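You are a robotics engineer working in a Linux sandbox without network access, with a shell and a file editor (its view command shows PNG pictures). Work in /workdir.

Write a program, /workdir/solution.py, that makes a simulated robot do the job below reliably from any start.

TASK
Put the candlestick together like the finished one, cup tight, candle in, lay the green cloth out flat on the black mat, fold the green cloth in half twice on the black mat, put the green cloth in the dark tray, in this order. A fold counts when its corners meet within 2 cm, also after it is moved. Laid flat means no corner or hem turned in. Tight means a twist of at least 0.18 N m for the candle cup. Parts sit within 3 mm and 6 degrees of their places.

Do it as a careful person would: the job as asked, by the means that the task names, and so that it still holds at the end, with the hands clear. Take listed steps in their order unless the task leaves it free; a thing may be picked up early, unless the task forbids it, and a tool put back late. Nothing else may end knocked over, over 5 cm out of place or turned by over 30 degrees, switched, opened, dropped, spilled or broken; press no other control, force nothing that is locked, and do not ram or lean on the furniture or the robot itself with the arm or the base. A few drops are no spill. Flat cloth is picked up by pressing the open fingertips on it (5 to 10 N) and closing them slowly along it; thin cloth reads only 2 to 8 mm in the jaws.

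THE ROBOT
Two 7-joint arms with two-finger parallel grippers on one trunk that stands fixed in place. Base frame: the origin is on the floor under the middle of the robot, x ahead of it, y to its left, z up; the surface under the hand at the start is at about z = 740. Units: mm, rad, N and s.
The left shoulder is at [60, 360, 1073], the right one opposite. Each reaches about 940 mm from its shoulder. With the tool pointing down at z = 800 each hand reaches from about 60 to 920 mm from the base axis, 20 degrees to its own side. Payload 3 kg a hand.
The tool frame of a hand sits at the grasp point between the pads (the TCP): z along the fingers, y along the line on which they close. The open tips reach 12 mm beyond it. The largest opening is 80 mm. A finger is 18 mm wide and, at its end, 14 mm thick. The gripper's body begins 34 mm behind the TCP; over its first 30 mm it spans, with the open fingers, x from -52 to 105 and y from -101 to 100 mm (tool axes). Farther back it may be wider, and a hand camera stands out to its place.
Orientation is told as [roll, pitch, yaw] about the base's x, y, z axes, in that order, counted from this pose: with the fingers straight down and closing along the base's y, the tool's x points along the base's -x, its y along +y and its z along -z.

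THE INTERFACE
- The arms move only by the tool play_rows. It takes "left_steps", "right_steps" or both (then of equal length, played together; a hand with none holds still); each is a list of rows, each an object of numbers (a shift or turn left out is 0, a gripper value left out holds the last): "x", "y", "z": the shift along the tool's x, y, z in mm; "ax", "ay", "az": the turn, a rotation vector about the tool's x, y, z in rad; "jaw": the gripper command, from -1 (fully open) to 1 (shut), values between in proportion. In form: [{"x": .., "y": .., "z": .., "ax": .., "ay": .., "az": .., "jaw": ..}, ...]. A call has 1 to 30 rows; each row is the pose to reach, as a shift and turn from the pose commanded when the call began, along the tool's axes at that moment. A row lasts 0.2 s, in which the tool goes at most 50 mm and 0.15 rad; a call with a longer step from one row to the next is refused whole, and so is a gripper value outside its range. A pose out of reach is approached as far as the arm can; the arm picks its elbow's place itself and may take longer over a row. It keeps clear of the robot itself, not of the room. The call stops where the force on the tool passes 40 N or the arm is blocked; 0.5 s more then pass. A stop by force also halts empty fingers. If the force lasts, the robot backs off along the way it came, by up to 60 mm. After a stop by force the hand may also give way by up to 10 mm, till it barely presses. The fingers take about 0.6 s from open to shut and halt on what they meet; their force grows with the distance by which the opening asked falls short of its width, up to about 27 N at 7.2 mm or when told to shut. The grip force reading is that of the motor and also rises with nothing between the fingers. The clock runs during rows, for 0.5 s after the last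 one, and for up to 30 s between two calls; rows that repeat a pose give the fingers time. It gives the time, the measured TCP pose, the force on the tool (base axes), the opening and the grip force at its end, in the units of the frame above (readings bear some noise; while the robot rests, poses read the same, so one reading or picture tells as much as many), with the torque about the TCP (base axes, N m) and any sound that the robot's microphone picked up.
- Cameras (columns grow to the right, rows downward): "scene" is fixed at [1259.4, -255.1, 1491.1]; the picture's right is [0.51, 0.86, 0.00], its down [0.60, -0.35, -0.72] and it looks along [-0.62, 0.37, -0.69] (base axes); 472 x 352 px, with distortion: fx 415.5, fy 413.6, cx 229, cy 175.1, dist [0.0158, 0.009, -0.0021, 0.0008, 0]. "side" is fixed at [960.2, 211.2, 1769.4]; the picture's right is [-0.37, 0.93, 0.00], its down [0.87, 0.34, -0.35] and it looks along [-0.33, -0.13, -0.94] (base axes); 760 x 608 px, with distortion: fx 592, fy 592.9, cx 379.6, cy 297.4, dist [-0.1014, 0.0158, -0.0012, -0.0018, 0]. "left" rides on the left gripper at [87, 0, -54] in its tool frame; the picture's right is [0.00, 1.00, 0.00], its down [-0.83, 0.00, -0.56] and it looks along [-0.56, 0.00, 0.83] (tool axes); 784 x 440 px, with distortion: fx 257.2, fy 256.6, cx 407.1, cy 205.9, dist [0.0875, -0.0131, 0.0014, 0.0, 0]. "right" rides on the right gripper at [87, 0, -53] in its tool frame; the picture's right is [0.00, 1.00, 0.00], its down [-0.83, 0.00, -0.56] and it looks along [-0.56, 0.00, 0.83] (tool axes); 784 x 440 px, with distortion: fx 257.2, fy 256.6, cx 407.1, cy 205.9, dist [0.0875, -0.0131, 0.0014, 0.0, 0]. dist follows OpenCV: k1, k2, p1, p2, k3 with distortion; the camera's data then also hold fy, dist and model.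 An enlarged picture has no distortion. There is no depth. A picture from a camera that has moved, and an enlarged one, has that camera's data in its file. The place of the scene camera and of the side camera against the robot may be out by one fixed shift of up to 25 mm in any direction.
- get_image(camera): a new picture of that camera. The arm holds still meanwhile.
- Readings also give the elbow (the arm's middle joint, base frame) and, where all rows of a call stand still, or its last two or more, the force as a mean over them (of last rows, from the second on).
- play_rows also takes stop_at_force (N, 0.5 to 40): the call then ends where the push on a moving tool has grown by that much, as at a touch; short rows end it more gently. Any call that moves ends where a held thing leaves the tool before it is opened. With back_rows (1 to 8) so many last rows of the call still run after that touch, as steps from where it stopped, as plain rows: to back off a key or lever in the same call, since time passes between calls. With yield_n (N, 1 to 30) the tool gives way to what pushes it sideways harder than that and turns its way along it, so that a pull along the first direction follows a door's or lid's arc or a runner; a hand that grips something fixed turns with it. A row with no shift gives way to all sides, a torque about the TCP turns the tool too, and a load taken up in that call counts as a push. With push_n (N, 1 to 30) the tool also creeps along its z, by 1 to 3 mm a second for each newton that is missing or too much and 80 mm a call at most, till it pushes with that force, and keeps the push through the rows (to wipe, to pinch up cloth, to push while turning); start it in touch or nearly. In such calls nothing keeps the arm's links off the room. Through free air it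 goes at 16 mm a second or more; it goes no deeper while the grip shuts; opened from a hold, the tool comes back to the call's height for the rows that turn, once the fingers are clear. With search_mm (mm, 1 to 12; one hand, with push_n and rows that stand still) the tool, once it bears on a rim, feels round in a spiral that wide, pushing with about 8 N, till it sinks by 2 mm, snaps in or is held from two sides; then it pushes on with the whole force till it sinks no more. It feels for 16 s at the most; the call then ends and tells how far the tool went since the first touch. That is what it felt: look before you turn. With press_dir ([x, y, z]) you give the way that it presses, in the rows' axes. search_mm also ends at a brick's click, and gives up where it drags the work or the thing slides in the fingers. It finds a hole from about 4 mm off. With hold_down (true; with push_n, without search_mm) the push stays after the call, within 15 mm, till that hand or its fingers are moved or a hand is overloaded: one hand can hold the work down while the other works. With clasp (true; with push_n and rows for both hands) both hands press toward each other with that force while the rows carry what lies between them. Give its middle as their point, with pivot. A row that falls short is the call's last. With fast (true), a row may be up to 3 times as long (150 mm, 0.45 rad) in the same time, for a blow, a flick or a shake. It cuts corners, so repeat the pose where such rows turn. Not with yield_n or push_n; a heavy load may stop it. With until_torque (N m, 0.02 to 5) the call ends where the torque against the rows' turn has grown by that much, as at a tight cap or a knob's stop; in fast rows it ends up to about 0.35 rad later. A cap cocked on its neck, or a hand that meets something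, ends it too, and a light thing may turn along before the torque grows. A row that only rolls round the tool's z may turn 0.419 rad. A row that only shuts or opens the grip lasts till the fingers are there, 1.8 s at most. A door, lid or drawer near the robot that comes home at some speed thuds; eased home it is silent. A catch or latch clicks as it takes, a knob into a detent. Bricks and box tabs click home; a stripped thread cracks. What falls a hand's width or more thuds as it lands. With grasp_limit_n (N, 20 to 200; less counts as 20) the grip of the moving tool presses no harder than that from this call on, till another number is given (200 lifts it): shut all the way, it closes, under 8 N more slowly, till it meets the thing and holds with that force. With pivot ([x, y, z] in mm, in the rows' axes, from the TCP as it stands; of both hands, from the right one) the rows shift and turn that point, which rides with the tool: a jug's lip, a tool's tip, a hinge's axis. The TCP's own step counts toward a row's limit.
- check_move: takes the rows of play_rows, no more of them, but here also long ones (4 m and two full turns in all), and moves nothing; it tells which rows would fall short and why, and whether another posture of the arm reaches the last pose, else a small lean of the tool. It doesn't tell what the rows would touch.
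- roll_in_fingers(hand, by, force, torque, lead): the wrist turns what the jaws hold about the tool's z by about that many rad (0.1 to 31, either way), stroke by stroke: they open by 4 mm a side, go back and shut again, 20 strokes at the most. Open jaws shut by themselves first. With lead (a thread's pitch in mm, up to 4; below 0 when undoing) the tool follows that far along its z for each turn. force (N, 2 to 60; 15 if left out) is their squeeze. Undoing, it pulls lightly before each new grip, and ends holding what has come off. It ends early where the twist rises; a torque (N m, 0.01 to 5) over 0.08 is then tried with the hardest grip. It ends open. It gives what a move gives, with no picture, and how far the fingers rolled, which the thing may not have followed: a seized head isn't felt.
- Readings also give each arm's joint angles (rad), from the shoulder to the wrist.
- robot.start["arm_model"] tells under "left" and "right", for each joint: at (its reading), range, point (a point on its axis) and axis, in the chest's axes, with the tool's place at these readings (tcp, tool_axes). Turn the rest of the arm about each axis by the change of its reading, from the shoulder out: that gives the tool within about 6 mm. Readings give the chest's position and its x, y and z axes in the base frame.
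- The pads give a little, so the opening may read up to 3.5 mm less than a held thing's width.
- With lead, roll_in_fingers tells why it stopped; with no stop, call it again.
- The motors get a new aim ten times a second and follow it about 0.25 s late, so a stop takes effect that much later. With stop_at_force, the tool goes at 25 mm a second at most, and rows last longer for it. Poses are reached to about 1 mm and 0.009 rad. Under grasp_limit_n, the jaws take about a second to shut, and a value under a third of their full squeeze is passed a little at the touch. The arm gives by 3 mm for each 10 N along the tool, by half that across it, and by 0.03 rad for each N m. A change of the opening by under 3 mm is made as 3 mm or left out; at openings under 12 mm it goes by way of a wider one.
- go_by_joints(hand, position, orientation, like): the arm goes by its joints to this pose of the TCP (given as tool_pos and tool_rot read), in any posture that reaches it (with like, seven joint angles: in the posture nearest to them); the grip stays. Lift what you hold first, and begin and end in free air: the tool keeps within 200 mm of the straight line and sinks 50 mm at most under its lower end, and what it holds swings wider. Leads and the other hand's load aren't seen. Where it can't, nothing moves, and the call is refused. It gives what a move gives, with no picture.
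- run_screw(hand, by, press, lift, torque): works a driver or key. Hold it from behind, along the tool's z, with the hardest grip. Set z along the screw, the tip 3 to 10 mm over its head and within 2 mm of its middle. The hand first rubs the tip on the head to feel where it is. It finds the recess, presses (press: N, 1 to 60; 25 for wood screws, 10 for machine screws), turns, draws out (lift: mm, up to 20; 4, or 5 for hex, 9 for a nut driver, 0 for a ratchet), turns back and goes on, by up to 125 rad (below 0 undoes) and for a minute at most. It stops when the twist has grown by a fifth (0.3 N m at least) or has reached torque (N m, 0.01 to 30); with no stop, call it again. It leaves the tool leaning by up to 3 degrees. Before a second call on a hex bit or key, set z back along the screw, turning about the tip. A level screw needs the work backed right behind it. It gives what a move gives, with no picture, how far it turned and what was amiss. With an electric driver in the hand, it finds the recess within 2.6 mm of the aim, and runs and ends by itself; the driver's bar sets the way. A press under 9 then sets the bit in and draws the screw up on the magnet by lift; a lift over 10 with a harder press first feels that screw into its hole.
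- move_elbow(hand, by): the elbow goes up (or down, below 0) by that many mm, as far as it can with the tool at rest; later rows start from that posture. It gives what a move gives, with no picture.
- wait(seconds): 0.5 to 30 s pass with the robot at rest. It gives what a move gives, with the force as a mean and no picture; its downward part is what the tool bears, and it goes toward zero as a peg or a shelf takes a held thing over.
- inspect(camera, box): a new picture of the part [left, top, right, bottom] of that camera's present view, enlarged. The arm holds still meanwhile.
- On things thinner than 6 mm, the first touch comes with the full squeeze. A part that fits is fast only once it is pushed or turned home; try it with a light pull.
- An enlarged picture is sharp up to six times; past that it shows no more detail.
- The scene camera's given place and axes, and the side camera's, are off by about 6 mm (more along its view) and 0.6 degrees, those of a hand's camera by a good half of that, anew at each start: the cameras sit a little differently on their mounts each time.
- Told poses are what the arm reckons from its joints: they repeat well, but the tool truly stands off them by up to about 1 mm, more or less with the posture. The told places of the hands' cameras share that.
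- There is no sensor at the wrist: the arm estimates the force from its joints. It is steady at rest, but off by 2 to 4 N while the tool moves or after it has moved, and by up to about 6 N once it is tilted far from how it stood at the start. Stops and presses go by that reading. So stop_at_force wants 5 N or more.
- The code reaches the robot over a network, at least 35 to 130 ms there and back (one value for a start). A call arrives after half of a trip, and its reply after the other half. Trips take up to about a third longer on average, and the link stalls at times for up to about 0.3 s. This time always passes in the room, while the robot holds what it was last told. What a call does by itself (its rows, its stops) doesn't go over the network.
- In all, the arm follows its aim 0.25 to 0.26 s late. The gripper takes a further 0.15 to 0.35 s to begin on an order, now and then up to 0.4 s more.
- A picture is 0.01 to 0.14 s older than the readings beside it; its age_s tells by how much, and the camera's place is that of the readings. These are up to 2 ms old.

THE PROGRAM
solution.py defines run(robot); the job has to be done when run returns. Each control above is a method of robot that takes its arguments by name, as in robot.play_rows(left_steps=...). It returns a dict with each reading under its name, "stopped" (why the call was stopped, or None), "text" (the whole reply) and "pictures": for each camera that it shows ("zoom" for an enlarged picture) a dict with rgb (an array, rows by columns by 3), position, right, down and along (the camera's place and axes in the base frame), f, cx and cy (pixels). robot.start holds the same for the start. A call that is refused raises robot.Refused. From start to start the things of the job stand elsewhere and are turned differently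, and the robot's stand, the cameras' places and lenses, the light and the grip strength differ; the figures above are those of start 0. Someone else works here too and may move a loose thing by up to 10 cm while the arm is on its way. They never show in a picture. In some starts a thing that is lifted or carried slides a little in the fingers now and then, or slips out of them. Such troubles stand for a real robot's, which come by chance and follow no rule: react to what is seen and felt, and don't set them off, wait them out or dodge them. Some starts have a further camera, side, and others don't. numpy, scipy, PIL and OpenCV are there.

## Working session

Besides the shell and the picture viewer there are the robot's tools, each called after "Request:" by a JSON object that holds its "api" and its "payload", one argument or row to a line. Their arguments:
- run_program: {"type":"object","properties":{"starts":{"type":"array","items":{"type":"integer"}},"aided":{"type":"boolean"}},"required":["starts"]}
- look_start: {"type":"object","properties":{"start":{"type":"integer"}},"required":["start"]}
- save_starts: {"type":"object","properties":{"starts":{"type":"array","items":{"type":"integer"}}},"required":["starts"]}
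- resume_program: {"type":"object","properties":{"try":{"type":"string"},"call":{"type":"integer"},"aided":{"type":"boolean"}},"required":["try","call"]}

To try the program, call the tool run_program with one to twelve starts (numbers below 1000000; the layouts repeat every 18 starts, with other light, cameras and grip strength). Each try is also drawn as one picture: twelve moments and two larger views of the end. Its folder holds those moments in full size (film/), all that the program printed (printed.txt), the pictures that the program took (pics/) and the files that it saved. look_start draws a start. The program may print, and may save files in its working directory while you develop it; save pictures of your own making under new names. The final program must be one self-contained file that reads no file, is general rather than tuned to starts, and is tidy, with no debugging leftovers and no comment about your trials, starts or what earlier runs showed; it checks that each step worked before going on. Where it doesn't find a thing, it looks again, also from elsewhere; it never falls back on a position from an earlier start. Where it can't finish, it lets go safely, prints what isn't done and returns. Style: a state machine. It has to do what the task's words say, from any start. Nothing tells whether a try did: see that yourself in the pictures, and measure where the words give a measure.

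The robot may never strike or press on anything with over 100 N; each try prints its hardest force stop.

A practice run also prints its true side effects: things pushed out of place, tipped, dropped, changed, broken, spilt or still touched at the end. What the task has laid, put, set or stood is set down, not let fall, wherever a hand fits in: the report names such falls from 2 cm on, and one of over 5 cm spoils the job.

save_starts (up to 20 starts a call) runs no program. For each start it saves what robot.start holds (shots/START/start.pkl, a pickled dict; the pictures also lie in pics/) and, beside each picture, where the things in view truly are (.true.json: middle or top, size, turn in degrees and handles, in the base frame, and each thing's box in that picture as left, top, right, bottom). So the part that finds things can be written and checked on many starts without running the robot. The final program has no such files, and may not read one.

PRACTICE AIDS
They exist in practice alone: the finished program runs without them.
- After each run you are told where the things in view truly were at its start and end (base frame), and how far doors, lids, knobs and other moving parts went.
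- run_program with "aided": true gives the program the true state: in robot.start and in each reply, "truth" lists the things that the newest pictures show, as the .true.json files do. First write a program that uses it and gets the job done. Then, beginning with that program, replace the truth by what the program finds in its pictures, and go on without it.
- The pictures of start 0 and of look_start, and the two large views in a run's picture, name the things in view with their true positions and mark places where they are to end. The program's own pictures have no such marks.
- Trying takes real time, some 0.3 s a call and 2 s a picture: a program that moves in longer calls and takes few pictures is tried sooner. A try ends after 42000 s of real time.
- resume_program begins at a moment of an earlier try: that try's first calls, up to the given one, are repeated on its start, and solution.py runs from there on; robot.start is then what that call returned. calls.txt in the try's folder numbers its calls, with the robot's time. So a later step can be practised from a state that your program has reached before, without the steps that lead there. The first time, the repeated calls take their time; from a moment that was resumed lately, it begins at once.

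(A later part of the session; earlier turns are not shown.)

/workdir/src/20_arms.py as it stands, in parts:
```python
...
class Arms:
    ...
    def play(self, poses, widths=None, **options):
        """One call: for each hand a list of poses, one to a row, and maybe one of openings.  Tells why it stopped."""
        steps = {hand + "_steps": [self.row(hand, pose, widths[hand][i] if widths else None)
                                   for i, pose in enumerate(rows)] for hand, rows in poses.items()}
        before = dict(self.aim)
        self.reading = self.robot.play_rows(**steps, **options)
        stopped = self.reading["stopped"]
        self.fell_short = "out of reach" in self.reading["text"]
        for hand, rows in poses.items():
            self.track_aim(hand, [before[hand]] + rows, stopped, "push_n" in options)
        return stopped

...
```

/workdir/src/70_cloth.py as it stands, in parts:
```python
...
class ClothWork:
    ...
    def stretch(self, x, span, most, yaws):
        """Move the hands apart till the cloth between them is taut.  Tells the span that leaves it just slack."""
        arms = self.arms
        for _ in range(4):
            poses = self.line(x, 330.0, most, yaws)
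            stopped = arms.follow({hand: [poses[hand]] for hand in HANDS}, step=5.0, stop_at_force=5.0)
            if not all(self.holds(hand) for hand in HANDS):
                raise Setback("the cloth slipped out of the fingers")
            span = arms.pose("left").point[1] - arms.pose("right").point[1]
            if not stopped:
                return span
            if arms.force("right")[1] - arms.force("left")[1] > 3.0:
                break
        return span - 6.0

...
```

View /workdir/view/a.png

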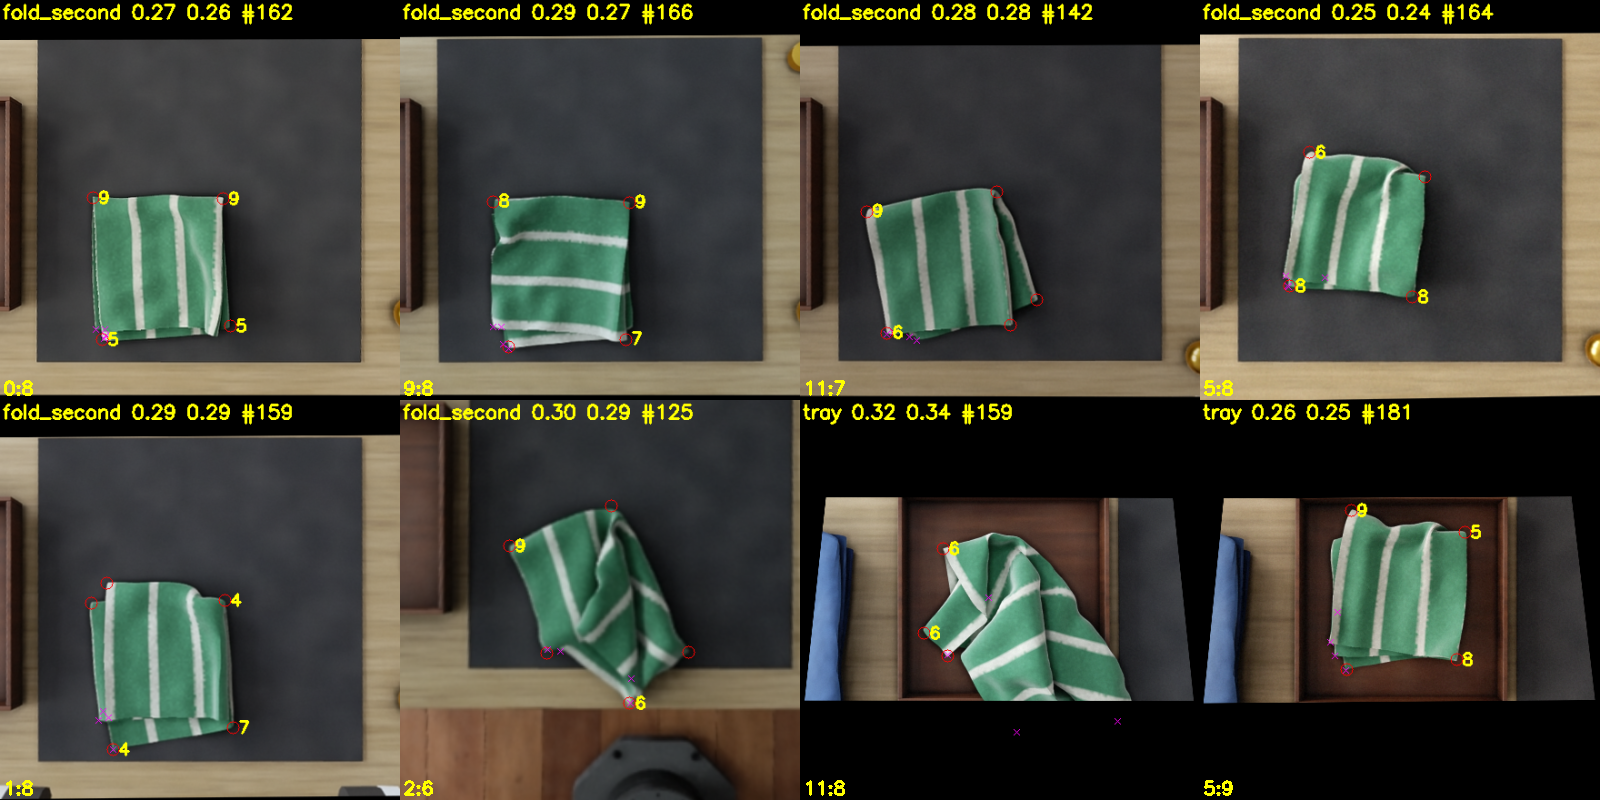

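```bash
cd /workdir && grep -n -B7 -A3 "passed 40\|40 N" runs/012_start6/log.txt | sed -E 's/ T\[[^]]*\]//g; s/rt=[0-9]+//; s/play_rows//; s/stop_at_force/s/' | cut -c1-330 | tail -14; cat src/50_bench.py
```

```text
181-> stretch 659.9951783208189 249.3460280431073 342.0
182:  #139  {'s': 5.0} t=294.0  |l n12 [659.0, 260.6, 1071.2] [0.003, 0.003, -3.0] F[-1.4, -0.2, -1.4] w6.3 g22.4 |r n12 [660.3, -80.4, 1071.3] [0.002, 0.0, 2.316] F[0.2, 0.6, 0.6] w2.6 g21.5 >> stops so far: 1, the hardest at 40 N
183-span 249 -> 341
184:  #140  {} t=295.8  |l n6 [498.4, 260.2, 1071.2] [0.003, 0.003, -3.0] F[-0.1, 0.5, -2.3] w6.3 g22.5 |r n6 [500.0, -80.4, 1070.9] [0.002, 0.0, 2.316] F[-0.3, 0.4, 0.0] w2.6 g21.8 >> stops so far: 1, the hardest at 40 N
185:  #141  {} t=299.9  |l n17 [860.4, 262.2, 787.9] [0.022, 0.077, -2.995] F[-1.8, 1.2, -2.4] w6.3 g21.8 |r n17 [860.2, -78.8, 787.1] [-0.3, 0.129, 2.297] F[-0.7, 0.0, 1.1] w2.6 g21.9 >> stops so far: 1, the hardest at 40 N
186:  #142  {} t=301.2  |l n2 [859.7, 261.9, 764.4] [0.014, 0.072, -2.995] F[-0.2, -1.3, -0.4] w6.3 g22.2 |r n2 [860.2, -79.9, 775.3] [-0.298, 0.129, 2.297] F[-0.7, -0.6, 0.8] w2.6 g21.8 >> stops so far: 1, the hardest at 40 N
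187:  #143  {} t=302.4  |l n1 [859.6, 262.0, 764.3] [0.014, 0.072, -2.995] F[-0.3, -0.1, 0.0] w16.3 g0.0 |r n1 [860.2, -79.9, 775.3] [-0.298, 0.129, 2.295] F[-0.8, -0.6, 0.9] w15.5 g0.0 >> stops so far: 1, the hardest at 40 N
188:  #144  {} t=304.1  |l n5 [860.0, 261.8, 821.2] [0.023, 0.073, -2.995] F[-2.2, -1.1, -0.5] w16.3 g0.0 |r n5 [859.9, -79.5, 832.7] [-0.298, 0.128, 2.295] F[0.0, 0.8, -0.3] w15.5 g0.0 >> stops so far: 1, the hardest at 40 N
189:  #145  {} t=307.0  |l n7 [837.2, 264.1, 1059.4] [0.023, 0.073, -2.995] F[-0.6, 0.6, 0.6] w16.3 g0.1 |r n7 [852.0, -83.3, 1059.3] [-0.298, 0.129, 2.297] F[-1.5, -0.2, 0.8] w15.5 g0.1 >> stops so far: 1, the hardest at 40 N
190-> look
191:  #146  {} t=310.0  |l n8 [530.8, 399.4, 1060.3] [-0.003, 0.0, -2.997] F[-1.9, 0.5, 0.4] w16.3 g0.0 >> stops so far: 1, the hardest at 40 N
192:  #147  {} t=313.0  |r n8 [686.5, 88.8, 1057.1] [-0.007, 0.403, 3.136] F[-1.4, -0.2, 0.1] w79.9 g0.1 >> stops so far: 1, the hardest at 40 N
193-  #148 inspect {'camera': 'right', 'box': [158, 0, 660, 281]} t=313.0 
194-away area 0.72 truth [[789.0, 64.0, 746.0], [865.0, -102.0, 743.0], [664.0, 111.0, 743.0], [872.0, 265.0, 785.0]] 0.68
# ---------------------------------------------------------------------------------------------------------------
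# Keeping clear of things
# ---------------------------------------------------------------------------------------------------------------

def hand_points(pose, opening, solids=slice(None)):
    return pose.place(np.concatenate(hand_skin(4 * math.ceil(opening / 4))[solids]))


def forearm_points(hand, pose):
    """The underside of the wrist and of the forearm, with the elbow up."""
    wrist = wrist_of(hand, pose)
    span = min(norm(wrist - SHOULDER[hand]), ARM_SPAN)
    line = unit(wrist - SHOULDER[hand])
    along = (UPPER_ARM ** 2 - FOREARM ** 2 + span ** 2) / (2 * span)
    elbow = SHOULDER[hand] + along * line + math.sqrt(max(UPPER_ARM ** 2 - along ** 2, 0)) * unit(UP - line[2] * line)
    spine = np.r_[np.linspace(pose.point - WRIST_BACK * pose.axes[:, 2], wrist, 5), np.linspace(wrist, elbow, 16)]
    aside = at(left_of(unit(line[:2])), 0.0)
    rib = np.array([math.cos(a) * aside - math.sin(a) * UP for a in np.linspace(0, math.pi, 9)])
    return (spine[:, None] + 62.0 * rib).reshape(-1, 3)


def gap_between_hands(poses, opening):
    left, right = (hand_points(poses[hand], opening)[::2] for hand in HANDS)
    return min(float(KDTree(left).query(right, distance_upper_bound=60.0)[0].min()), 60.0)


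class Bench:
    """What is known of the table, and how the hands get about above it."""

    CRUISE = 320.0  # over the table: above all that stands within reach

    def __init__(self, robot):
        self.arms = Arms(robot)
        self.table_z = TABLE_GUESS
        self.mat = self.tray = None
        self.grid = Grid((400, -750), (1150, 850), 5.0)
        self.heights = np.zeros(self.grid.shape)  # of the things that are not part of the job
        self.top = np.ones(self.grid.shape, bool)  # where the table is
        self.standing = {}  # the job's things, each as upright cylinders: (place, radius, height)

    @property
    def mat_z(self):
        return self.table_z + MAT_THICKNESS

    def room(self, points, ignore=()):
        """The least distance from these points to the things on the table, up to 30 mm."""
        height = points[:, 2] - self.table_z
        least = 30.0
        for margin, heights in self.padded:
            if np.any(height < self.grid.lookup(heights, points, -99.0)):
                least = margin - 5.0
                break
        for name, cylinders in self.standing.items():
            for place, radius, top in () if name in ignore else cylinders:
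                aside, above = np.linalg.norm(points[:, :2] - place, axis=1) - radius, height - top
                distance = np.hypot(np.maximum(aside, 0), np.maximum(above, 0)) + np.minimum(np.maximum(aside, above), 0)
                least = min(least, float(distance.min()))
        return least

    def note_heights(self, heights):
        self.heights = heights
        self.padded = [(margin, np.where(tall > 0, tall + margin, -99.0)) for margin in (0.0, 5.0, 10.0, 20.0, 30.0)
                       for tall in [cv2.dilate(heights, disc(margin / self.grid.cell))]]

    def room_for(self, hand, pose, opening, ignore=()):
        return self.room(np.r_[hand_points(pose, opening), forearm_points(hand, pose)], ignore)

    def resting(self, pose, opening, z, hover=0.0):
        """The pose raised or lowered till the fingertips hover over a plane, the rest of the hand clear of it."""
        tips = hand_points(pose, opening, slice(2))[:, 2].min() - z - hover
        body = hand_points(pose, opening, slice(2, None))[:, 2].min() - z - 10.0
        return pose.moved(-UP * min(tips, body))

    def aloft(self, hand, point, yaw):
        pose = within_reach(hand, at(point, self.table_z + self.CRUISE), yaw, most=1.0)
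        if pose is None:
            raise Setback("a place is out of reach")
        return pose

    def rise(self, *hands):
        """Straight up to cruising height."""
        low = [hand for hand in hands if self.arms.aim[hand].point[2] < self.table_z + self.CRUISE - 15.0]
        paths = {}
        for hand in low:
            here = self.arms.aim[hand]
            top = here.at_height(self.table_z + self.CRUISE)
            back = max(0.0, 10.0 - reach_left(hand, top)) * 1.3
            paths[hand] = [here.blend(top, 0.4).moved(at(-0.2 * back * way(heading(hand, top.point)), 0.0)),
                           top.moved(at(-back * way(heading(hand, top.point)), 0.0))]
        if paths:
            self.arms.follow(paths, step=44.0)

    def parking(self, hand, yaw=None):
        side = 310.0 if hand == "left" else -390.0
        middle = 90.0 if self.mat is None else self.mat.centre[1]
        return Pose((530.0, middle + side, self.table_z + self.CRUISE), self.arms.aim[hand].yaw if yaw is None else yaw)

    def park(self, *hands):
        self.rise(*hands)
        away = [hand for hand in hands if norm(self.arms.aim[hand].point - self.parking(hand).point) > 20.0]
        paths = {}
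        for hand in away:
            spot = self.parking(hand)
            low, high = heading(hand, spot.point) + np.array(YAW_RANGE[hand])
            paths[hand] = [self.parking(hand, np.clip(spot.yaw, low, high))]
        if paths:
            self.arms.follow(paths, step=44.0)

    def cruise(self, hand, pose, **options):
        """Up, and across to a pose at cruising height; wide turns are made on the spot, where they go faster."""
        self.rise(hand)
        here = self.arms.aim[hand]
        turn = pose.yaw - here.yaw
        on_the_way = max(norm(pose.point - here.point) / 44.0 * Arms.TURN_PER_ROW - norm(pose.lean - here.lean), 0.3)
        first = here.turned(turn - math.copysign(on_the_way, turn))
        path = [first, pose] if abs(turn) > on_the_way + 0.5 and yaw_allowed(hand, first) else [pose]
        if self.arms.move(hand, *path, step=44.0, **options):
            raise Setback("the " + hand + " hand was stopped on its way")

    def overhead(self, hand, point, height=400.0):
        """The pose from which the hand's camera looks straight down on a point."""
        for lean in np.arange(0.4, 0.75, 0.05):
            pose = Pose(np.zeros(3), math.pi if hand == "right" else -math.pi, (lean, 0.0))
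            pose = pose.to(at(point, self.table_z + height) - pose.place([87.0, 0.0, -54.0]))
            if reach_left(hand, pose) > 8.0:
                return pose
        return self.overhead(hand, point - 20.0 * way(heading(hand, point)), height)
```

```bash
cd /workdir && cat src/00_head.py src/10_geometry.py src/20_arms.py
```

```text
"""Put a candlestick together, then spread, fold and put away a cloth.

Lengths are in mm, angles in rad, all in the robot's base frame.  The file holds, in this order: poses and
cameras, the arms, seeing the table, keeping clear of things, the candlestick, the cloth, and the state machine.
"""
import functools
import itertools
import math
from dataclasses import dataclass, field

import cv2
import numpy as np
from scipy import ndimage
from scipy.optimize import least_squares, minimize
from scipy.spatial import ConvexHull, KDTree
from scipy.spatial.transform import Rotation

HANDS = ("left", "right")
SHOULDER = {"left": np.array([60.0, 360.0, 1073.0]), "right": np.array([60.0, -360.0, 1073.0])}
YAW_RANGE = {"left": (-3.35, 1.80), "right": (-1.80, 3.35)}  # about the way from the shoulder to the hand
ARM_SPAN = 719.0  # shoulder to wrist, stretched out
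UPPER_ARM, FOREARM = 327.0, 393.0
WRIST_BACK, WRIST_ASIDE = 207.0, 88.0  # the wrist joint, from the TCP
TIP = 12.0  # the fingertips reach this far beyond the TCP
TABLE_GUESS = 740.0
MAT_THICKNESS = 2.0
CLOTH_SIDE, STRIPE_PITCH, STRIPE_WIDTH = 292.0, 48.7, 9.5
UP = np.array([0.0, 0.0, 1.0])
FINGERS_DOWN = np.diag([-1.0, 1.0, -1.0])


class Setback(Exception):
    """A step did not work; the state machine looks again and tries anew."""


# ---------------------------------------------------------------------------------------------------------------
# Poses and cameras
# ---------------------------------------------------------------------------------------------------------------

def norm(v):
    return float(np.linalg.norm(v))


def unit(v):
    return np.asarray(v, float) / max(norm(v), 1e-9)


def way(angle):
    return np.array([math.cos(angle), math.sin(angle)])


def angle_of(v):
    return math.atan2(v[1], v[0])


def wrap(angle, period=2 * math.pi):
    return (angle + period / 2) % period - period / 2


def left_of(v):
    return np.array([-v[1], v[0]])


def at(xy, z):
    """Points of the plane, put at a height."""
    xy = np.asarray(xy, float)[..., :2]
    return np.concatenate([xy, np.broadcast_to(np.asarray(z, float)[..., None], xy.shape[:-1] + (1,))], -1)


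def lean_turn(lean):
    return Rotation.from_rotvec([lean[1], -lean[0], 0.0]).as_matrix()


class Pose:
    """A tool pose: the TCP, the yaw (not wrapped) and the lean, a level vector toward which the fingers point."""

    def __init__(self, point, yaw=0.0, lean=(0.0, 0.0)):
        self.point = np.array(point, float)
        self.yaw = float(yaw)
        self.lean = np.array(lean, float)
        self.axes = lean_turn(self.lean) @ Rotation.from_euler("z", self.yaw).as_matrix() @ FINGERS_DOWN

    @classmethod
    def from_axes(cls, point, axes, yaw_near):
        lean = unit(axes[:2, 2]) * math.atan2(norm(axes[:2, 2]), -axes[2, 2])
        upright = lean_turn(lean).T @ axes @ FINGERS_DOWN
        return cls(point, yaw_near + wrap(angle_of(upright[:2, 0]) - yaw_near), lean)

    def to(self, point):
        return Pose(point, self.yaw, self.lean)

    def moved(self, shift):
        return self.to(self.point + shift)

    def at_height(self, z):
        return self.to(at(self.point, z))

    def turned(self, angle):
        return Pose(self.point, self.yaw + angle, self.lean)

    def blend(self, other, share):
        pairs = ((self.point, other.point), (self.yaw, other.yaw), (self.lean, other.lean))
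        return Pose(*(a + share * (b - a) for a, b in pairs))

    def angle_to(self, other):
        return abs(other.yaw - self.yaw) + norm(other.lean - self.lean)

    def place(self, points):
        """Tool coordinates to base coordinates."""
        return self.point + np.asarray(points) @ self.axes.T


def heading(hand, point):
    return angle_of(np.asarray(point)[:2] - SHOULDER[hand][:2])


def wrist_of(hand, pose):
    along = pose.axes[:, 2]
    back = pose.point - WRIST_BACK * along
    home = SHOULDER[hand] - back
    return back + WRIST_ASIDE * unit(home - (home @ along) * along)


def reach_left(hand, pose):
    """How much farther the arm could stretch in this pose."""
    return ARM_SPAN - norm(wrist_of(hand, pose) - SHOULDER[hand])


def yaw_allowed(hand, pose):
    low, high = YAW_RANGE[hand]
    return low <= pose.yaw - heading(hand, pose.point) <= high


def within_reach(hand, point, yaw, spare=8.0, most=0.7):
    """The pose at this point that leans outward no more than the reach demands, or None."""
    for tilt in np.arange(0.0, most + 1e-6, 0.025):
        pose = Pose(point, yaw, tilt * way(heading(hand, point)))
        if reach_left(hand, pose) >= spare:
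            return pose
    return None


class View:
    """A picture with the camera that took it."""

    def __init__(self, picture, camera):
        self.camera = camera
        self.rgb = np.ascontiguousarray(picture["rgb"], np.uint8)
        self.told_position = np.array(picture["position"], float)
        told = np.array([picture["right"], picture["down"], picture["along"]], float).T
        self.told_axes = Rotation.from_matrix(told).as_matrix()
        self.focal = np.array([picture["f"], picture.get("fy", picture["f"])], float)
        self.middle = np.array([picture["cx"], picture["cy"]], float)
        self.dist = np.array(picture.get("dist", np.zeros(5)), float)
        self.size = np.array(self.rgb.shape[1::-1])
        self.hidden = np.zeros(self.rgb.shape[:2], np.uint8)
        self.correct(np.zeros(6))

    def hsv(self):
        """Hue (degrees, red in the middle of -60 to 300), saturation and value of each pixel."""
        smooth = cv2.GaussianBlur(self.rgb.astype(np.float32) / 255, (0, 0), 0.8)
        hue, saturation, value = cv2.split(cv2.cvtColor(smooth, cv2.COLOR_RGB2HSV))
        return (hue + 60) % 360 - 60, saturation, value

    def paint(self, mask, points, value=1):
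        """Draw a convex solid into a mask of this picture."""
        pixels = self.project(points)
        pixels = pixels[pixels[:, 0] > -1e4]
        if len(pixels) > 2:
            cv2.fillConvexPoly(mask, cv2.convexHull(np.round(pixels * 16).astype(np.int32)), value, shift=4)
        return mask

    def correct(self, error):
        """Allow for the camera's seat on its mount: a shift and a turn, in the camera's axes."""
        self.position = self.told_position + self.told_axes @ error[:3]
        self.axes = self.told_axes @ Rotation.from_rotvec(error[3:]).as_matrix()
        return self

    def project(self, points):
        """Pixels of points; those behind or far beside the camera land outside the picture."""
        local = (np.asarray(points, float) - self.position) @ self.axes
        depth = np.maximum(local[..., 2], 1e-3)
        x, y = local[..., 0] / depth, local[..., 1] / depth
        r2 = x * x + y * y
        k1, k2, p1, p2, k3 = self.dist
        gain = 1 + r2 * (k1 + r2 * (k2 + r2 * k3))
        bent = np.stack([x * gain + 2 * p1 * x * y + p2 * (r2 + 2 * x * x),
                         y * gain + p1 * (r2 + 2 * y * y) + 2 * p2 * x * y], -1)
        return np.where((r2 < 4.0)[..., None], bent * self.focal + self.middle, -1e4)

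    def sees(self, points, border=2.0):
        """Which points lie in the picture and not behind a hand."""
        pixels = self.project(points)
        inside = np.all((pixels >= border) & (pixels <= self.size - 1 - border), -1)
        index = np.clip(pixels, 0, self.size - 1).astype(int)
        return inside & (self.hidden[index[..., 1], index[..., 0]] == 0)

    def on_plane(self, pixels, z):
        """Where the rays through these pixels meet the level plane at z."""
        flat = (np.asarray(pixels, float).reshape(-1, 1, 2) - self.middle) / self.focal
        flat = cv2.undistortPoints(flat, np.eye(3), self.dist).reshape(-1, 2)
        rays = at(flat, 1.0) @ self.axes.T
        return self.position + rays * ((z - self.position[2]) / np.minimum(rays[:, 2], -1e-3))[:, None]

    def sample(self, points, image=None):
        """The picture's values (or those of a map made from it) at a 2-D array of points."""
        pixels = self.project(points).astype(np.float32)
        image = self.rgb if image is None else np.asarray(image, np.float32)
        return cv2.remap(image, pixels[..., 0], pixels[..., 1], cv2.INTER_LINEAR)


class Grid:
    """A patch of the table as an array: rows along x, columns along y."""

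    def __init__(self, low, high, cell):
        self.low, self.cell = np.array(low, float), cell
        steps = [np.arange(a, b, cell) for a, b in zip(low, high)]
        self.xy = np.stack(np.meshgrid(*steps, indexing="ij"), -1)
        self.shape = self.xy.shape[:2]

    def lookup(self, array, points, outside=0):
        index = np.round((np.asarray(points)[..., :2] - self.low) / self.cell).astype(int)
        inside = np.all((index >= 0) & (index < self.shape), -1)
        index = np.clip(index, 0, np.array(self.shape) - 1)
        return np.where(inside, array[index[..., 0], index[..., 1]], outside)

    def outline(self, mask):
        """The points round the largest patch of a mask, anticlockwise from above."""
        contours, _ = cv2.findContours(mask.astype(np.uint8), cv2.RETR_EXTERNAL, cv2.CHAIN_APPROX_NONE)
        contour = max(contours, key=cv2.contourArea)[:, 0, ::-1].astype(np.float32)
        turning = 1 if cv2.contourArea(contour, oriented=True) > 0 else -1
        return self.low + contour[::turning].astype(float) * self.cell


@dataclass
class Rectangle:
    """A level rectangle whose first axis is the one nearest to the base's x."""
    centre: np.ndarray
    size: np.ndarray
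    yaw: float

    @classmethod
    def around(cls, points):
        centre, size, degrees = cv2.minAreaRect(np.asarray(points, np.float32))
        yaw = wrap(math.radians(degrees), math.pi / 2)
        swapped = abs(wrap(math.radians(degrees) - yaw, math.pi)) > 1.0
        return cls(np.array(centre), np.array(size[::-1] if swapped else size), yaw)

    @property
    def axes(self):
        return np.array([way(self.yaw), left_of(way(self.yaw))])

    def place(self, local):
        return self.centre + np.asarray(local, float) @ self.axes

    def local(self, points):
        return (np.asarray(points, float)[..., :2] - self.centre) @ self.axes.T

    def corners(self):
        """Near right, far right, far left, near left."""
        return self.place(np.array([[-1, -1], [1, -1], [1, 1], [-1, 1]]) * self.size / 2)

    def outside(self, points):
        """How far points lie outside (below 0: inside)."""
        return np.max(np.abs(self.local(points)) - self.size / 2, -1)


def box_corners(x, y, z):
    return np.array(list(itertools.product(x, y, z)), float)


def hand_solids(opening):
    """A hand as convex solids, each given by its corners in the tool frame; the fingers come first."""
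    half = opening / 2
    finger = np.r_[box_corners((-10, 10), (half, half + 14), (-8, TIP)),
                   box_corners((-11, 11), (half + 4, half + 29), (-34, -24))]
    ring = np.array([way(angle) for angle in np.linspace(0, 2 * math.pi, 10, endpoint=False)])
    return [finger, finger * [1, -1, 1],
            box_corners((-22, 22), (-101, 101), (-100, -34)),
            box_corners((-52, -22), (-16, 16), (-78, -43)),
            box_corners((72, 105), (-15, 15), (-78, -44)),
            box_corners((22, 80), (-8, 8), (-100, -72)),
            box_corners((-25, 25), (0, 92), (-145, -110)),
            np.r_[at(46 * ring, -100), at(55 * ring, -210)]]


@functools.cache
def hand_skin(opening):
    """Points all over each solid of a hand."""
    return [filled(corners, 9.0) for corners in hand_solids(opening)]


def filled(corners, spacing):
    """Points all over a convex solid."""
    hull = ConvexHull(corners)
    points = [corners]
    for a, b, c in corners[hull.simplices]:
        count = math.ceil(max(norm(b - a), norm(c - a), norm(c - b)) / spacing)
        shares = np.array([(i, j) for i in range(count + 1) for j in range(count + 1 - i)]) / count
        points.append(a + shares @ np.array([b - a, c - a]))
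    points = np.concatenate(points)
    return points[np.unique(np.round(points / (0.7 * spacing)), axis=0, return_index=True)[1]]


# ---------------------------------------------------------------------------------------------------------------
# The arms
# ---------------------------------------------------------------------------------------------------------------

class Arms:
    """Moves the hands through poses given in the base frame, and takes pictures."""

    ROWS_PER_CALL = 30
    TURN_PER_ROW = 0.135
    ROLL_PER_ROW = 0.38

    def __init__(self, robot):
        self.robot = robot
        self.reading = robot.start
        self.fell_short = False
        self.camera_error = {hand: np.zeros(6) for hand in HANDS}
        self.aim = {hand: self.pose(hand) for hand in HANDS}

    def pose(self, hand):
        """The measured pose; the last joint tells how far the wrist is wound up."""
        point = self.reading[hand + "_tool_pos"]
        axes = Rotation.from_euler("xyz", self.reading[hand + "_tool_rot"]).as_matrix() @ FINGERS_DOWN
        wound = self.reading[hand + "_joint angles"][6]
        return Pose.from_axes(point, axes, heading(hand, point) + (wound if hand == "left" else -wound))

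    def width(self, hand):
        return self.reading[hand + "_width"]

    def force(self, hand):
        return np.array(self.reading[hand + "_ft_force"], float)

    def squeeze(self, hand):
        return self.reading[hand + "_gripper_force"]

    def row(self, hand, pose, width):
        start = self.aim[hand]
        shift = start.axes.T @ (pose.point - start.point)
        turn = Rotation.from_matrix(start.axes.T @ pose.axes).as_rotvec()
        if norm(pose.lean - start.lean) < 1e-9:
            turn = np.array([0.0, 0.0, start.yaw - pose.yaw])
        elif abs(pose.yaw - start.yaw) > math.pi:
            turn *= 1 - 2 * math.pi / norm(turn)
        row = dict(zip(("x", "y", "z", "ax", "ay", "az"), map(float, np.r_[shift, turn])))
        if width is not None:
            row["jaw"] = float(np.clip(1 - width / 40, -1, 1))
        return row

    def play(self, poses, widths=None, **options):
        """One call: for each hand a list of poses, one to a row, and maybe one of openings.  Tells why it stopped."""
        steps = {hand + "_steps": [self.row(hand, pose, widths[hand][i] if widths else None)
                                   for i, pose in enumerate(rows)] for hand, rows in poses.items()}
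        before = dict(self.aim)
        self.reading = self.robot.play_rows(**steps, **options)
        stopped = self.reading["stopped"]
        self.fell_short = "out of reach" in self.reading["text"]
        for hand, rows in poses.items():
            self.track_aim(hand, [before[hand]] + rows, stopped, "push_n" in options)
        return stopped

    def track_aim(self, hand, rows, stopped, pushed):
        """Rows count from the commanded pose, which is not told: follow it from the rows and the readings."""
        if stopped:
            self.aim[hand] = self.pose(hand)
            return
        self.aim[hand] = rows[-1]
        measured = self.pose(hand)
        astray = norm(measured.point - rows[-1].point) > 4.0 or rows[-1].angle_to(measured) > 0.05
        if pushed or self.fell_short:
            self.aim[hand] = measured
        elif norm(self.force(hand)) < 7.0:
            self.aim[hand] = rows[-1].blend(measured, 0.6 if astray else 0.25)

    def follow(self, paths, step=40.0, width=None, rest=0, **options):
        """Go through waypoints, both hands in step.  Tells why it stopped, or None."""
        rows = {hand: [] for hand in paths}
        here = {hand: self.aim[hand] for hand in paths}
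        for leg in zip(*paths.values()):
            goals = dict(zip(paths, leg))
            count = max(self.rows_needed(here[hand], goals[hand], step) for hand in paths)
            for hand in paths:
                rows[hand] += [here[hand].blend(goals[hand], (i + 1) / count) for i in range(count)]
            here = goals
        rows = {hand: poses + poses[-1:] * rest for hand, poses in rows.items()}
        total = len(next(iter(rows.values())))
        first = 0
        while first < total:
            last = self.end_of_call(rows, first, total)
            part = {hand: poses[first:last] for hand, poses in rows.items()}
            widths = None if width is None else {hand: [width] * (last - first) for hand in paths}
            if any(self.rows_needed(self.aim[hand], part[hand][0], 46.0, 0.148) > 1 for hand in paths):
                stopped = self.follow({hand: part[hand][:1] for hand in paths}, min(step, 30.0), width, **options)
                last = first + 1
            else:
                stopped = self.play(part, widths, **options)
            if stopped:
                return stopped
            first = last
        return None

    def rows_needed(self, start, goal, step, turn=TURN_PER_ROW):
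        only_rolls = norm(goal.point - start.point) < 1e-6 and norm(goal.lean - start.lean) < 1e-9
        turns = start.angle_to(goal) / (self.ROLL_PER_ROW + 1e-6 if only_rolls else turn)
        return max(1, math.ceil(max(norm(goal.point - start.point) / step, turns) - 1e-6))

    def end_of_call(self, rows, first, total):
        """A call takes 30 rows and well under half a turn."""
        last = first + 1
        while last < min(total, first + self.ROWS_PER_CALL) and all(
                self.aim[hand].angle_to(poses[last]) < 2.9 for hand, poses in rows.items()):
            last += 1
        return last

    def can_follow(self, paths):
        """Whether the robot reckons that it can go through these waypoints."""
        rows = {hand: [] for hand in paths}
        here = {hand: self.aim[hand] for hand in paths}
        for leg in zip(*paths.values()):
            goals = dict(zip(paths, leg))
            count = max(self.rows_needed(here[hand], goals[hand], 600.0, 1.2) for hand in paths)
            for hand in paths:
                rows[hand] += [self.row(hand, here[hand].blend(goals[hand], (i + 1) / count), None)
                               for i in range(count)]
            here = goals
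        try:
            reply = self.robot.check_move(**{hand + "_steps": steps for hand, steps in rows.items()})
        except self.robot.Refused:
            return False
        return "would fall short" not in reply["text"]

    def move(self, hand, *poses, **options):
        return self.follow({hand: poses}, **options)

    def roll(self, hand, angle):
        return self.move(hand, self.aim[hand].turned(angle))

    def jaws(self, width, *hands, **options):
        """Open or shut the jaws; a call that ends early, as when soft things give, is repeated."""
        for _ in range(4):
            if not self.play({hand: [self.aim[hand]] for hand in hands}, {hand: [width] for hand in hands}, **options):
                return

    def wait(self, seconds):
        self.reading = self.robot.wait(seconds=seconds)

    def view(self, picture, camera):
        view = View(picture, camera).correct(self.camera_error[camera])
        for hand in HANDS:
            solids = hand_skin(4 * round(self.width(hand) / 4))
            for points in solids[:3] if hand == camera else solids:
                view.paint(view.hidden, self.pose(hand).place(points))
        margin = 2 * int(view.focal[0] / 60) + 1
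        view.hidden = cv2.dilate(view.hidden, np.ones((margin, margin), np.uint8))
        return view

    def look(self, camera):
        return self.view(self.robot.get_image(camera=camera)["pictures"][camera], camera)

    def lens(self, hand):
        """The hand's camera as it stands now, without a new picture."""
        start = self.robot.start
        view = View(start["pictures"][hand], hand)
        axes = Rotation.from_euler("xyz", start[hand + "_tool_rot"]).as_matrix() @ FINGERS_DOWN
        pose = self.pose(hand)
        view.told_position = pose.place(axes.T @ (view.told_position - start[hand + "_tool_pos"]))
        view.told_axes = pose.axes @ axes.T @ view.told_axes
        return view.correct(self.camera_error[hand])

    def zoom(self, hand, points):
        """An enlarged picture from the hand's camera that takes in these points."""
        lens = self.lens(hand)
        pixels = np.clip(lens.project(points).reshape(-1, 2), 0, lens.size)
        low, high = pixels.min(0), pixels.max(0)
        size = lens.size * np.clip(np.max((high - low) / lens.size), 1 / 6, 0.95)
        corner = np.clip((low + high - size) / 2, 0, lens.size - size)
        box = [int(v) for v in np.r_[corner, corner + size]]
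        return self.view(self.robot.inspect(camera=hand, box=box)["pictures"]["zoom"], hand)
```

```bash
cd /workdir && grep -n -m1 -B6 -A8 "hardest at 40" runs/012_start6/log.txt | sed -E 's/ T\[[^]]*\]//g; s/rt=[0-9]+//; s/play_rows//; s/stop_at_force/s/' | cut -c1-300; cat src/30_table.py
```

```text
170-> spread
171-> pinch
172-  #131  {} t=272.1  |r n9 [701.8, 32.0, 1059.6] [-0.002, -0.004, 2.028] F[0.0, 0.4, -0.9] w43.7 g0.1
173-  #132  {} t=274.8  |l n10 [775.1, 278.8, 1061.3] [-0.002, -0.005, 3.002] F[-2.1, -0.6, -1.0] w44.0 g0.0
174-  #133  {} t=277.9  |l n8 [773.7, 279.4, 767.9] [0.0, -0.002, 3.005] F[-1.1, -2.7, 0.2] w44.0 g0.1 |r n8 [700.8, 31.6, 768.3] [-0.002, -0.004, 2.028] F[0.1, -0.5, 0.0] w43.7 g0.1
175-  #134  {} t=278.9  |l n2 [773.5, 279.4, 758.2] [0.0, -0.002, 3.004] F[0.3, -0.7, 1.3] w44.0 g0.0 |r n2 [701.3, 31.6, 757.5] [0.0, 0.005, 2.026] F[-1.4, -0.2, 1.5] w43.7 g0.1
176:  #135  {'push_n': 7.0, 'grasp_limit_n': 200.0} t=281.6  |l n7 [774.5, 281.5, 756.9] [0.001, -0.003, 3.016] F[-1.1, 2.7, 2.4] w6.7 g21.7 |r n7 [703.2, 33.1, 759.5] [-0.009, 0.003, 2.033] F[-1.2, -0.1, 5.0] w5.9 g8.8 >> stops so far: 1, the hardest at 40 N / stopped in row 7 (left hand): the forc
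177-  #136  {} t=287.2  |l n1 [774.9, 282.4, 756.8] [0.002, 0.002, 3.014] F[0.1, 3.2, 1.8] w6.3 g22.0 |r n1 [705.0, 33.7, 761.7] [-0.016, 0.004, 2.034] F[1.0, 0.3, 7.8] w3.7 g21.6 >> stops so far: 1, the hardest at 40 N
178-  #137  {} t=288.3  |l n2 [774.4, 280.6, 780.1] [0.007, 0.003, 3.007] F[-0.3, 0.5, -2.6] w6.3 g21.6 |r n2 [702.9, 32.5, 780.3] [-0.005, 0.003, 2.033] F[-0.2, -0.2, 0.9] w2.6 g21.8 >> stops so far: 1, the hardest at 40 N
179-pinched {'left': (6.3, array([773.8, 279.3]), array([-0.1, -1. ]), -3.3), 'right': (2.6, array([701.2,  32.4]), array([0.9, 0.4]), 2.0)}
180-  #138  {} t=290.9  |l n10 [658.8, 201.6, 1069.9] [0.002, 0.002, -2.999] F[0.1, 1.6, -3.2] w6.3 g22.6 |r n10 [659.9, -46.6, 1070.3] [0.004, 0.002, 2.32] F[-0.7, 1.2, 0.1] w2.6 g22.2 >> stops so far: 1, the hardest at 40 N
181-> stretch 659.9951783208189 249.3460280431073 342.0
182-  #139  {'s': 5.0} t=294.0  |l n12 [659.0, 260.6, 1071.2] [0.003, 0.003, -3.0] F[-1.4, -0.2, -1.4] w6.3 g22.4 |r n12 [660.3, -80.4, 1071.3] [0.002, 0.0, 2.316] F[0.2, 0.6, 0.6] w2.6 g21.5 >> stops so far: 1, the hardest at 40 N
183-span 249 -> 341
184-  #140  {} t=295.8  |l n6 [498.4, 260.2, 1071.2] [0.003, 0.003, -3.0] F[-0.1, 0.5, -2.3] w6.3 g22.5 |r n6 [500.0, -80.4, 1070.9] [0.002, 0.0, 2.316] F[-0.3, 0.4, 0.0] w2.6 g21.8 >> stops so far: 1, the hardest at 40 N
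# ---------------------------------------------------------------------------------------------------------------
# Seeing the table: colours, the mat, the tray and the cloth
# ---------------------------------------------------------------------------------------------------------------

def green(view):
    hue, saturation, value = view.hsv
    return (hue > 100) & (hue < 178) & (saturation > 0.2) & (saturation * value > 0.03)


def black(view):
    _, saturation, value = view.hsv
    return (saturation * value < 0.06) & (value < 0.36)


def brown(view):
    hue, saturation, value = view.hsv
    return (hue > -25) & (hue < 25) & (saturation > 0.1) & (saturation * value > 0.035)


def disc(radius):
    size = 2 * int(round(radius)) + 1
    return cv2.getStructuringElement(cv2.MORPH_ELLIPSE, (size, size))


def opened(mask, radius):
    return cv2.morphologyEx(mask.astype(np.uint8), cv2.MORPH_OPEN, disc(radius)) > 0


def closed(mask, radius):
    return cv2.morphologyEx(mask.astype(np.uint8), cv2.MORPH_CLOSE, disc(radius)) > 0


def grown(mask, radius):
    return cv2.dilate(mask.astype(np.uint8), disc(radius)) > 0


def patches(mask):
    """The connected patches of a mask, largest first."""
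    count, labels, stats, _ = cv2.connectedComponentsWithStats(mask.astype(np.uint8))
    return [labels == k for k in sorted(range(1, count), key=lambda k: -stats[k, cv2.CC_STAT_AREA])[:40]]


def seen_as(colour, views, grid, z):
    """The cells of a level plane that have this colour in most of the views that show them."""
    points = at(grid.xy, z)
    shown = np.array([view.sees(points) for view in views])
    votes = np.array([view.sample(points, colour(view)) for view in views])
    return (votes * shown).sum(0) > 0.5 * shown.sum(0)


def cloth_pixels(view):
    """Green, with the white stripes that lie between or beside it."""
    hue, saturation, value = view.hsv
    body = opened(green(view), 1)
    reach = view.focal[0] * 16.0 / (view.position[2] - TABLE_GUESS)
    gap = cv2.distanceTransform((~body).astype(np.uint8), cv2.DIST_L2, 3)
    mat_level = value[black(view) & (gap > reach) & (gap < 3 * reach)]
    bright = value > 1.6 * (np.median(mat_level) if len(mat_level) > 50 else 0.2)
    stripes = bright & ((saturation < 0.17) | ((hue > 55) & (hue < 190))) & (gap < reach)
    return closed(body | stripes, max(1, reach / 8)) & (view.hidden == 0)


def find_mat(views, table_z):
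    """The large black square, roughly; None if no view shows it."""
    grid = Grid((350, -700), (1250, 700), 3.0)
    dark = seen_as(lambda view: black(view) | cloth_pixels(view), views, grid, table_z + MAT_THICKNESS)
    for patch in patches(opened(ndimage.binary_fill_holes(dark), 8)):
        mat = Rectangle.around(grid.xy[patch])
        if 250 < mat.size.min() and mat.size.max() < 520 and patch.sum() * grid.cell ** 2 > 0.8 * mat.size.prod():
            return mat
    return None


def mat_edge_pixels(view, mat, table_z, reach):
    """Pixels on the mat's edges, each with the number of its edge and the height of the rim that shows."""
    found = []
    offsets = np.linspace(-reach - 3, reach + 3, 61)
    corners = mat.corners()
    for edge in range(4):
        start, end = corners[edge], corners[(edge + 1) % 4]
        outward = -left_of(unit(end - start))
        z = table_z + (0.0 if (view.position[:2] - start) @ outward > 0 else MAT_THICKNESS)
        feet = start + np.linspace(0.04, 0.96, 24)[:, None] * (end - start)
        points = at(feet[:, None] + offsets[:, None] * outward, z)
        levels = ndimage.uniform_filter1d(view.sample(points, view.rgb[..., 0]), 3, axis=1)
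        for line, level, shown in zip(points, levels, view.sees(points, 6).all(1)):
            inside, outside = level[:6].mean(), level[-6:].mean()
            bright = level > (inside + outside) / 2
            steps = np.flatnonzero(np.diff(bright))
            if shown and inside < 85 and outside > 1.7 * inside and len(steps) == 1:
                k = steps[0]
                share = ((inside + outside) / 2 - level[k]) / (level[k + 1] - level[k])
                found.append((*view.project(line[k] + share * (line[k + 1] - line[k])), edge, z))
    return np.array(found).reshape(-1, 4)


def fit_mat_and_cameras(views, mat, table_z):
    """The mat's edges must coincide in all views: that tells how each hand's camera sits on its mount."""
    spread = np.array([3.0, 3.0, 3.0, 0.006, 0.006, 0.006])

    def unpack(x):
        return Rectangle(x[:2], x[2:4], x[4] / 200), {hand: x[5 + 6 * k:11 + 6 * k] * spread
                                                      for k, hand in enumerate(HANDS)}

    def misses(x, marks):
        rectangle, errors = unpack(x)
        parts = [0.3 * x[5:]]
        for view, mark in zip(views, marks):
            if len(mark):
                local = rectangle.local(view.correct(errors[view.camera]).on_plane(mark[:, :2], mark[:, 3]))
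                edge = mark[:, 2].astype(int)
                axis, sign = (edge + 1) % 2, np.array([-1, 1, 1, -1])[edge]
                parts.append(sign * local[np.arange(len(edge)), axis] - rectangle.size[axis] / 2)
        return np.concatenate(parts)

    x = np.r_[mat.centre, mat.size, mat.yaw * 200, np.zeros(12)]
    for reach in (16.0, 6.0, 3.0):
        marks = [mat_edge_pixels(view, unpack(x)[0], table_z, reach) for view in views]
        x = least_squares(misses, x, args=(marks,), loss="soft_l1", f_scale=0.4).x
        rest = misses(x, marks)[12:]
    mat, errors = unpack(x)
    for view in views:
        view.correct(errors[view.camera])
    if len(rest) < 100 or np.median(np.abs(rest)) > 1.0:
        raise Setback("the mat's edges do not agree between the pictures")
    return mat, errors


def find_tray(views, table_z):
    """The rim of the dark tray, or None."""
    grid = Grid((450, -700), (1150, 800), 2.5)
    points = at(grid.xy, table_z + 25.0)
    shown = np.array([view.sees(points) for view in views])
    votes = np.array([view.sample(points, closed(brown(view) | (view.hsv[2] < 0.16), 2)) > 0.5 for view in views])
    dark = (votes | ~shown).all(0) & shown.any(0)
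    for patch in patches(opened(ndimage.binary_fill_holes(dark), 10)):
        tray = Rectangle.around(grid.xy[patch])
        if 170 < tray.size.min() and tray.size.max() < 290 and patch.sum() * grid.cell ** 2 > 0.85 * tray.size.prod():
            return tray
    return None


@dataclass
class Tip:
    """A point of the cloth's outline that is worth a pinch."""
    point: np.ndarray
    inward: np.ndarray
    sides: np.ndarray  # the ways in which the outline leaves it
    likeness: float  # how well it looks like one of the cloth's own corners, up to 1


class Shape:
    """The cloth from above."""

    def __init__(self, view, z, around):
        self.grid = Grid(np.asarray(around) - 330, np.asarray(around) + 330, 1.0)
        points = at(self.grid.xy, z)
        found = patches(opened(closed(view.sample(points, cloth_pixels(view)) > 0.5, 2), 1.5))
        if not found or found[0].sum() < 3000:
            raise Setback("the cloth is not in view")
        self.mask = ndimage.binary_fill_holes(found[0])
        self.shown = view.sees(points)
        self.outline = self.grid.outline(self.mask)
        self.area = float(self.mask.sum())
        self.centre = self.grid.xy[self.mask].mean(0)
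        colour = view.sample(points).astype(float) + 1
        paleness = colour[..., 0] / colour[..., 1]
        self.stripes = self.mask & (paleness > (np.percentile(paleness[self.mask], 35) + 1) / 2)

    @property
    def whole(self):
        return bool(self.shown[grown(self.mask, 3)].all())

    def covers(self, points):
        return self.grid.lookup(self.mask, points, False)

    def tips(self, bluntest=2.45):
        ring = ndimage.gaussian_filter1d(self.outline, 1.5, axis=0, mode="wrap")
        back, ahead = np.roll(ring, 22, 0) - ring, np.roll(ring, -22, 0) - ring
        angles = np.arctan2(ahead[:, 0] * back[:, 1] - ahead[:, 1] * back[:, 0], (back * ahead).sum(1)) % (2 * math.pi)
        sharpest = ndimage.minimum_filter1d(angles, 25, mode="wrap")
        tips = []
        for k in np.flatnonzero((angles == sharpest) & (angles < bluntest)):
            around = np.roll(self.outline, 50 - k, 0)[:101]
            if self.grid.lookup(self.shown, around[50] + 8 * box_corners((-1, 1), (-1, 1), (0,))[:, :2]).all():
                near = around[40:61]
                point = near[np.argmin(near @ (unit(back[k]) + unit(ahead[k])))]
                sides = np.array([unit(around[80:92].mean(0) - around[55:62].mean(0)),
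                                  unit(around[9:21].mean(0) - around[39:46].mean(0))])
                tips.append(Tip(point, unit(sides.sum(0)), sides, self.corner_likeness(point, sides)))
        return tips

    def hem_ends(self, tip):
        """How far the outline runs straight on from a tip: a point near the end of each long run."""
        ring = np.roll(self.outline, -np.argmin(np.linalg.norm(self.outline - tip.point, axis=1)), 0) - tip.point
        ends = []
        for turning in (1, -1):
            run = ring[::turning]
            straight = [k for k in range(40, min(len(run) // 2, 330), 4) if norm(run[k]) < CLOTH_SIDE
                        and np.abs(run[:k] @ left_of(unit(run[k]))).max() < 8.0]
            if straight and norm(run[straight[-1]]) > 175.0:
                along = unit(run[straight[-1]])
                for back in (30.0, 70.0):
                    point = tip.point + run[np.argmin(np.abs(run[:straight[-1]] @ along - norm(run[straight[-1]]) + back))]
                    ends.append(Tip(point, turning * left_of(along), np.array([along, -along]), 0.0))
        return ends

    def weave(self, point):
        """The direction of the threads near a point, up to a quarter turn."""
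        slopes = np.gradient(ndimage.gaussian_filter(self.stripes.astype(float), 2.0))
        slope = slopes[0] + 1j * slopes[1]
        weight = np.exp(-((self.grid.xy - point) ** 2).sum(-1) / 35.0 ** 2) * ~grown(~self.mask, 4)
        return float(np.angle((weight * slope ** 4 / (np.abs(slope) ** 2 + 1e-9)).sum()) / 4)

    def corner_likeness(self, point, sides):
        """A true corner is square, and the stripes run along one of its hems at their proper distances."""
        along, across = np.meshgrid(np.arange(4.0, 46.0, 2.0), np.arange(1.0, 66.0, 1.0))
        best = 0.0
        for first, second in (sides, sides[::-1]):
            for slant in np.linspace(-0.2, 0.2, 5):
                spots = point + along[..., None] * first + (across + slant * along)[..., None] * second
                inside = self.covers(spots)
                seen = self.grid.lookup(self.stripes, spots, False)
                for start, scale in itertools.product((0.0, STRIPE_WIDTH), (0.86, 0.93, 1.0, 1.06)):
                    due = (across / scale + start) % STRIPE_PITCH < STRIPE_WIDTH
                    due &= inside & (across > 1.5 * start)
                    overlap = 2 * (seen & due).sum() / (seen.sum() + due.sum() + 1)
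                    best = max(best, overlap * min(1.0, inside.mean() + 0.1))
        return best * math.exp(-(sides[0] @ sides[1] / 0.55) ** 2)
```

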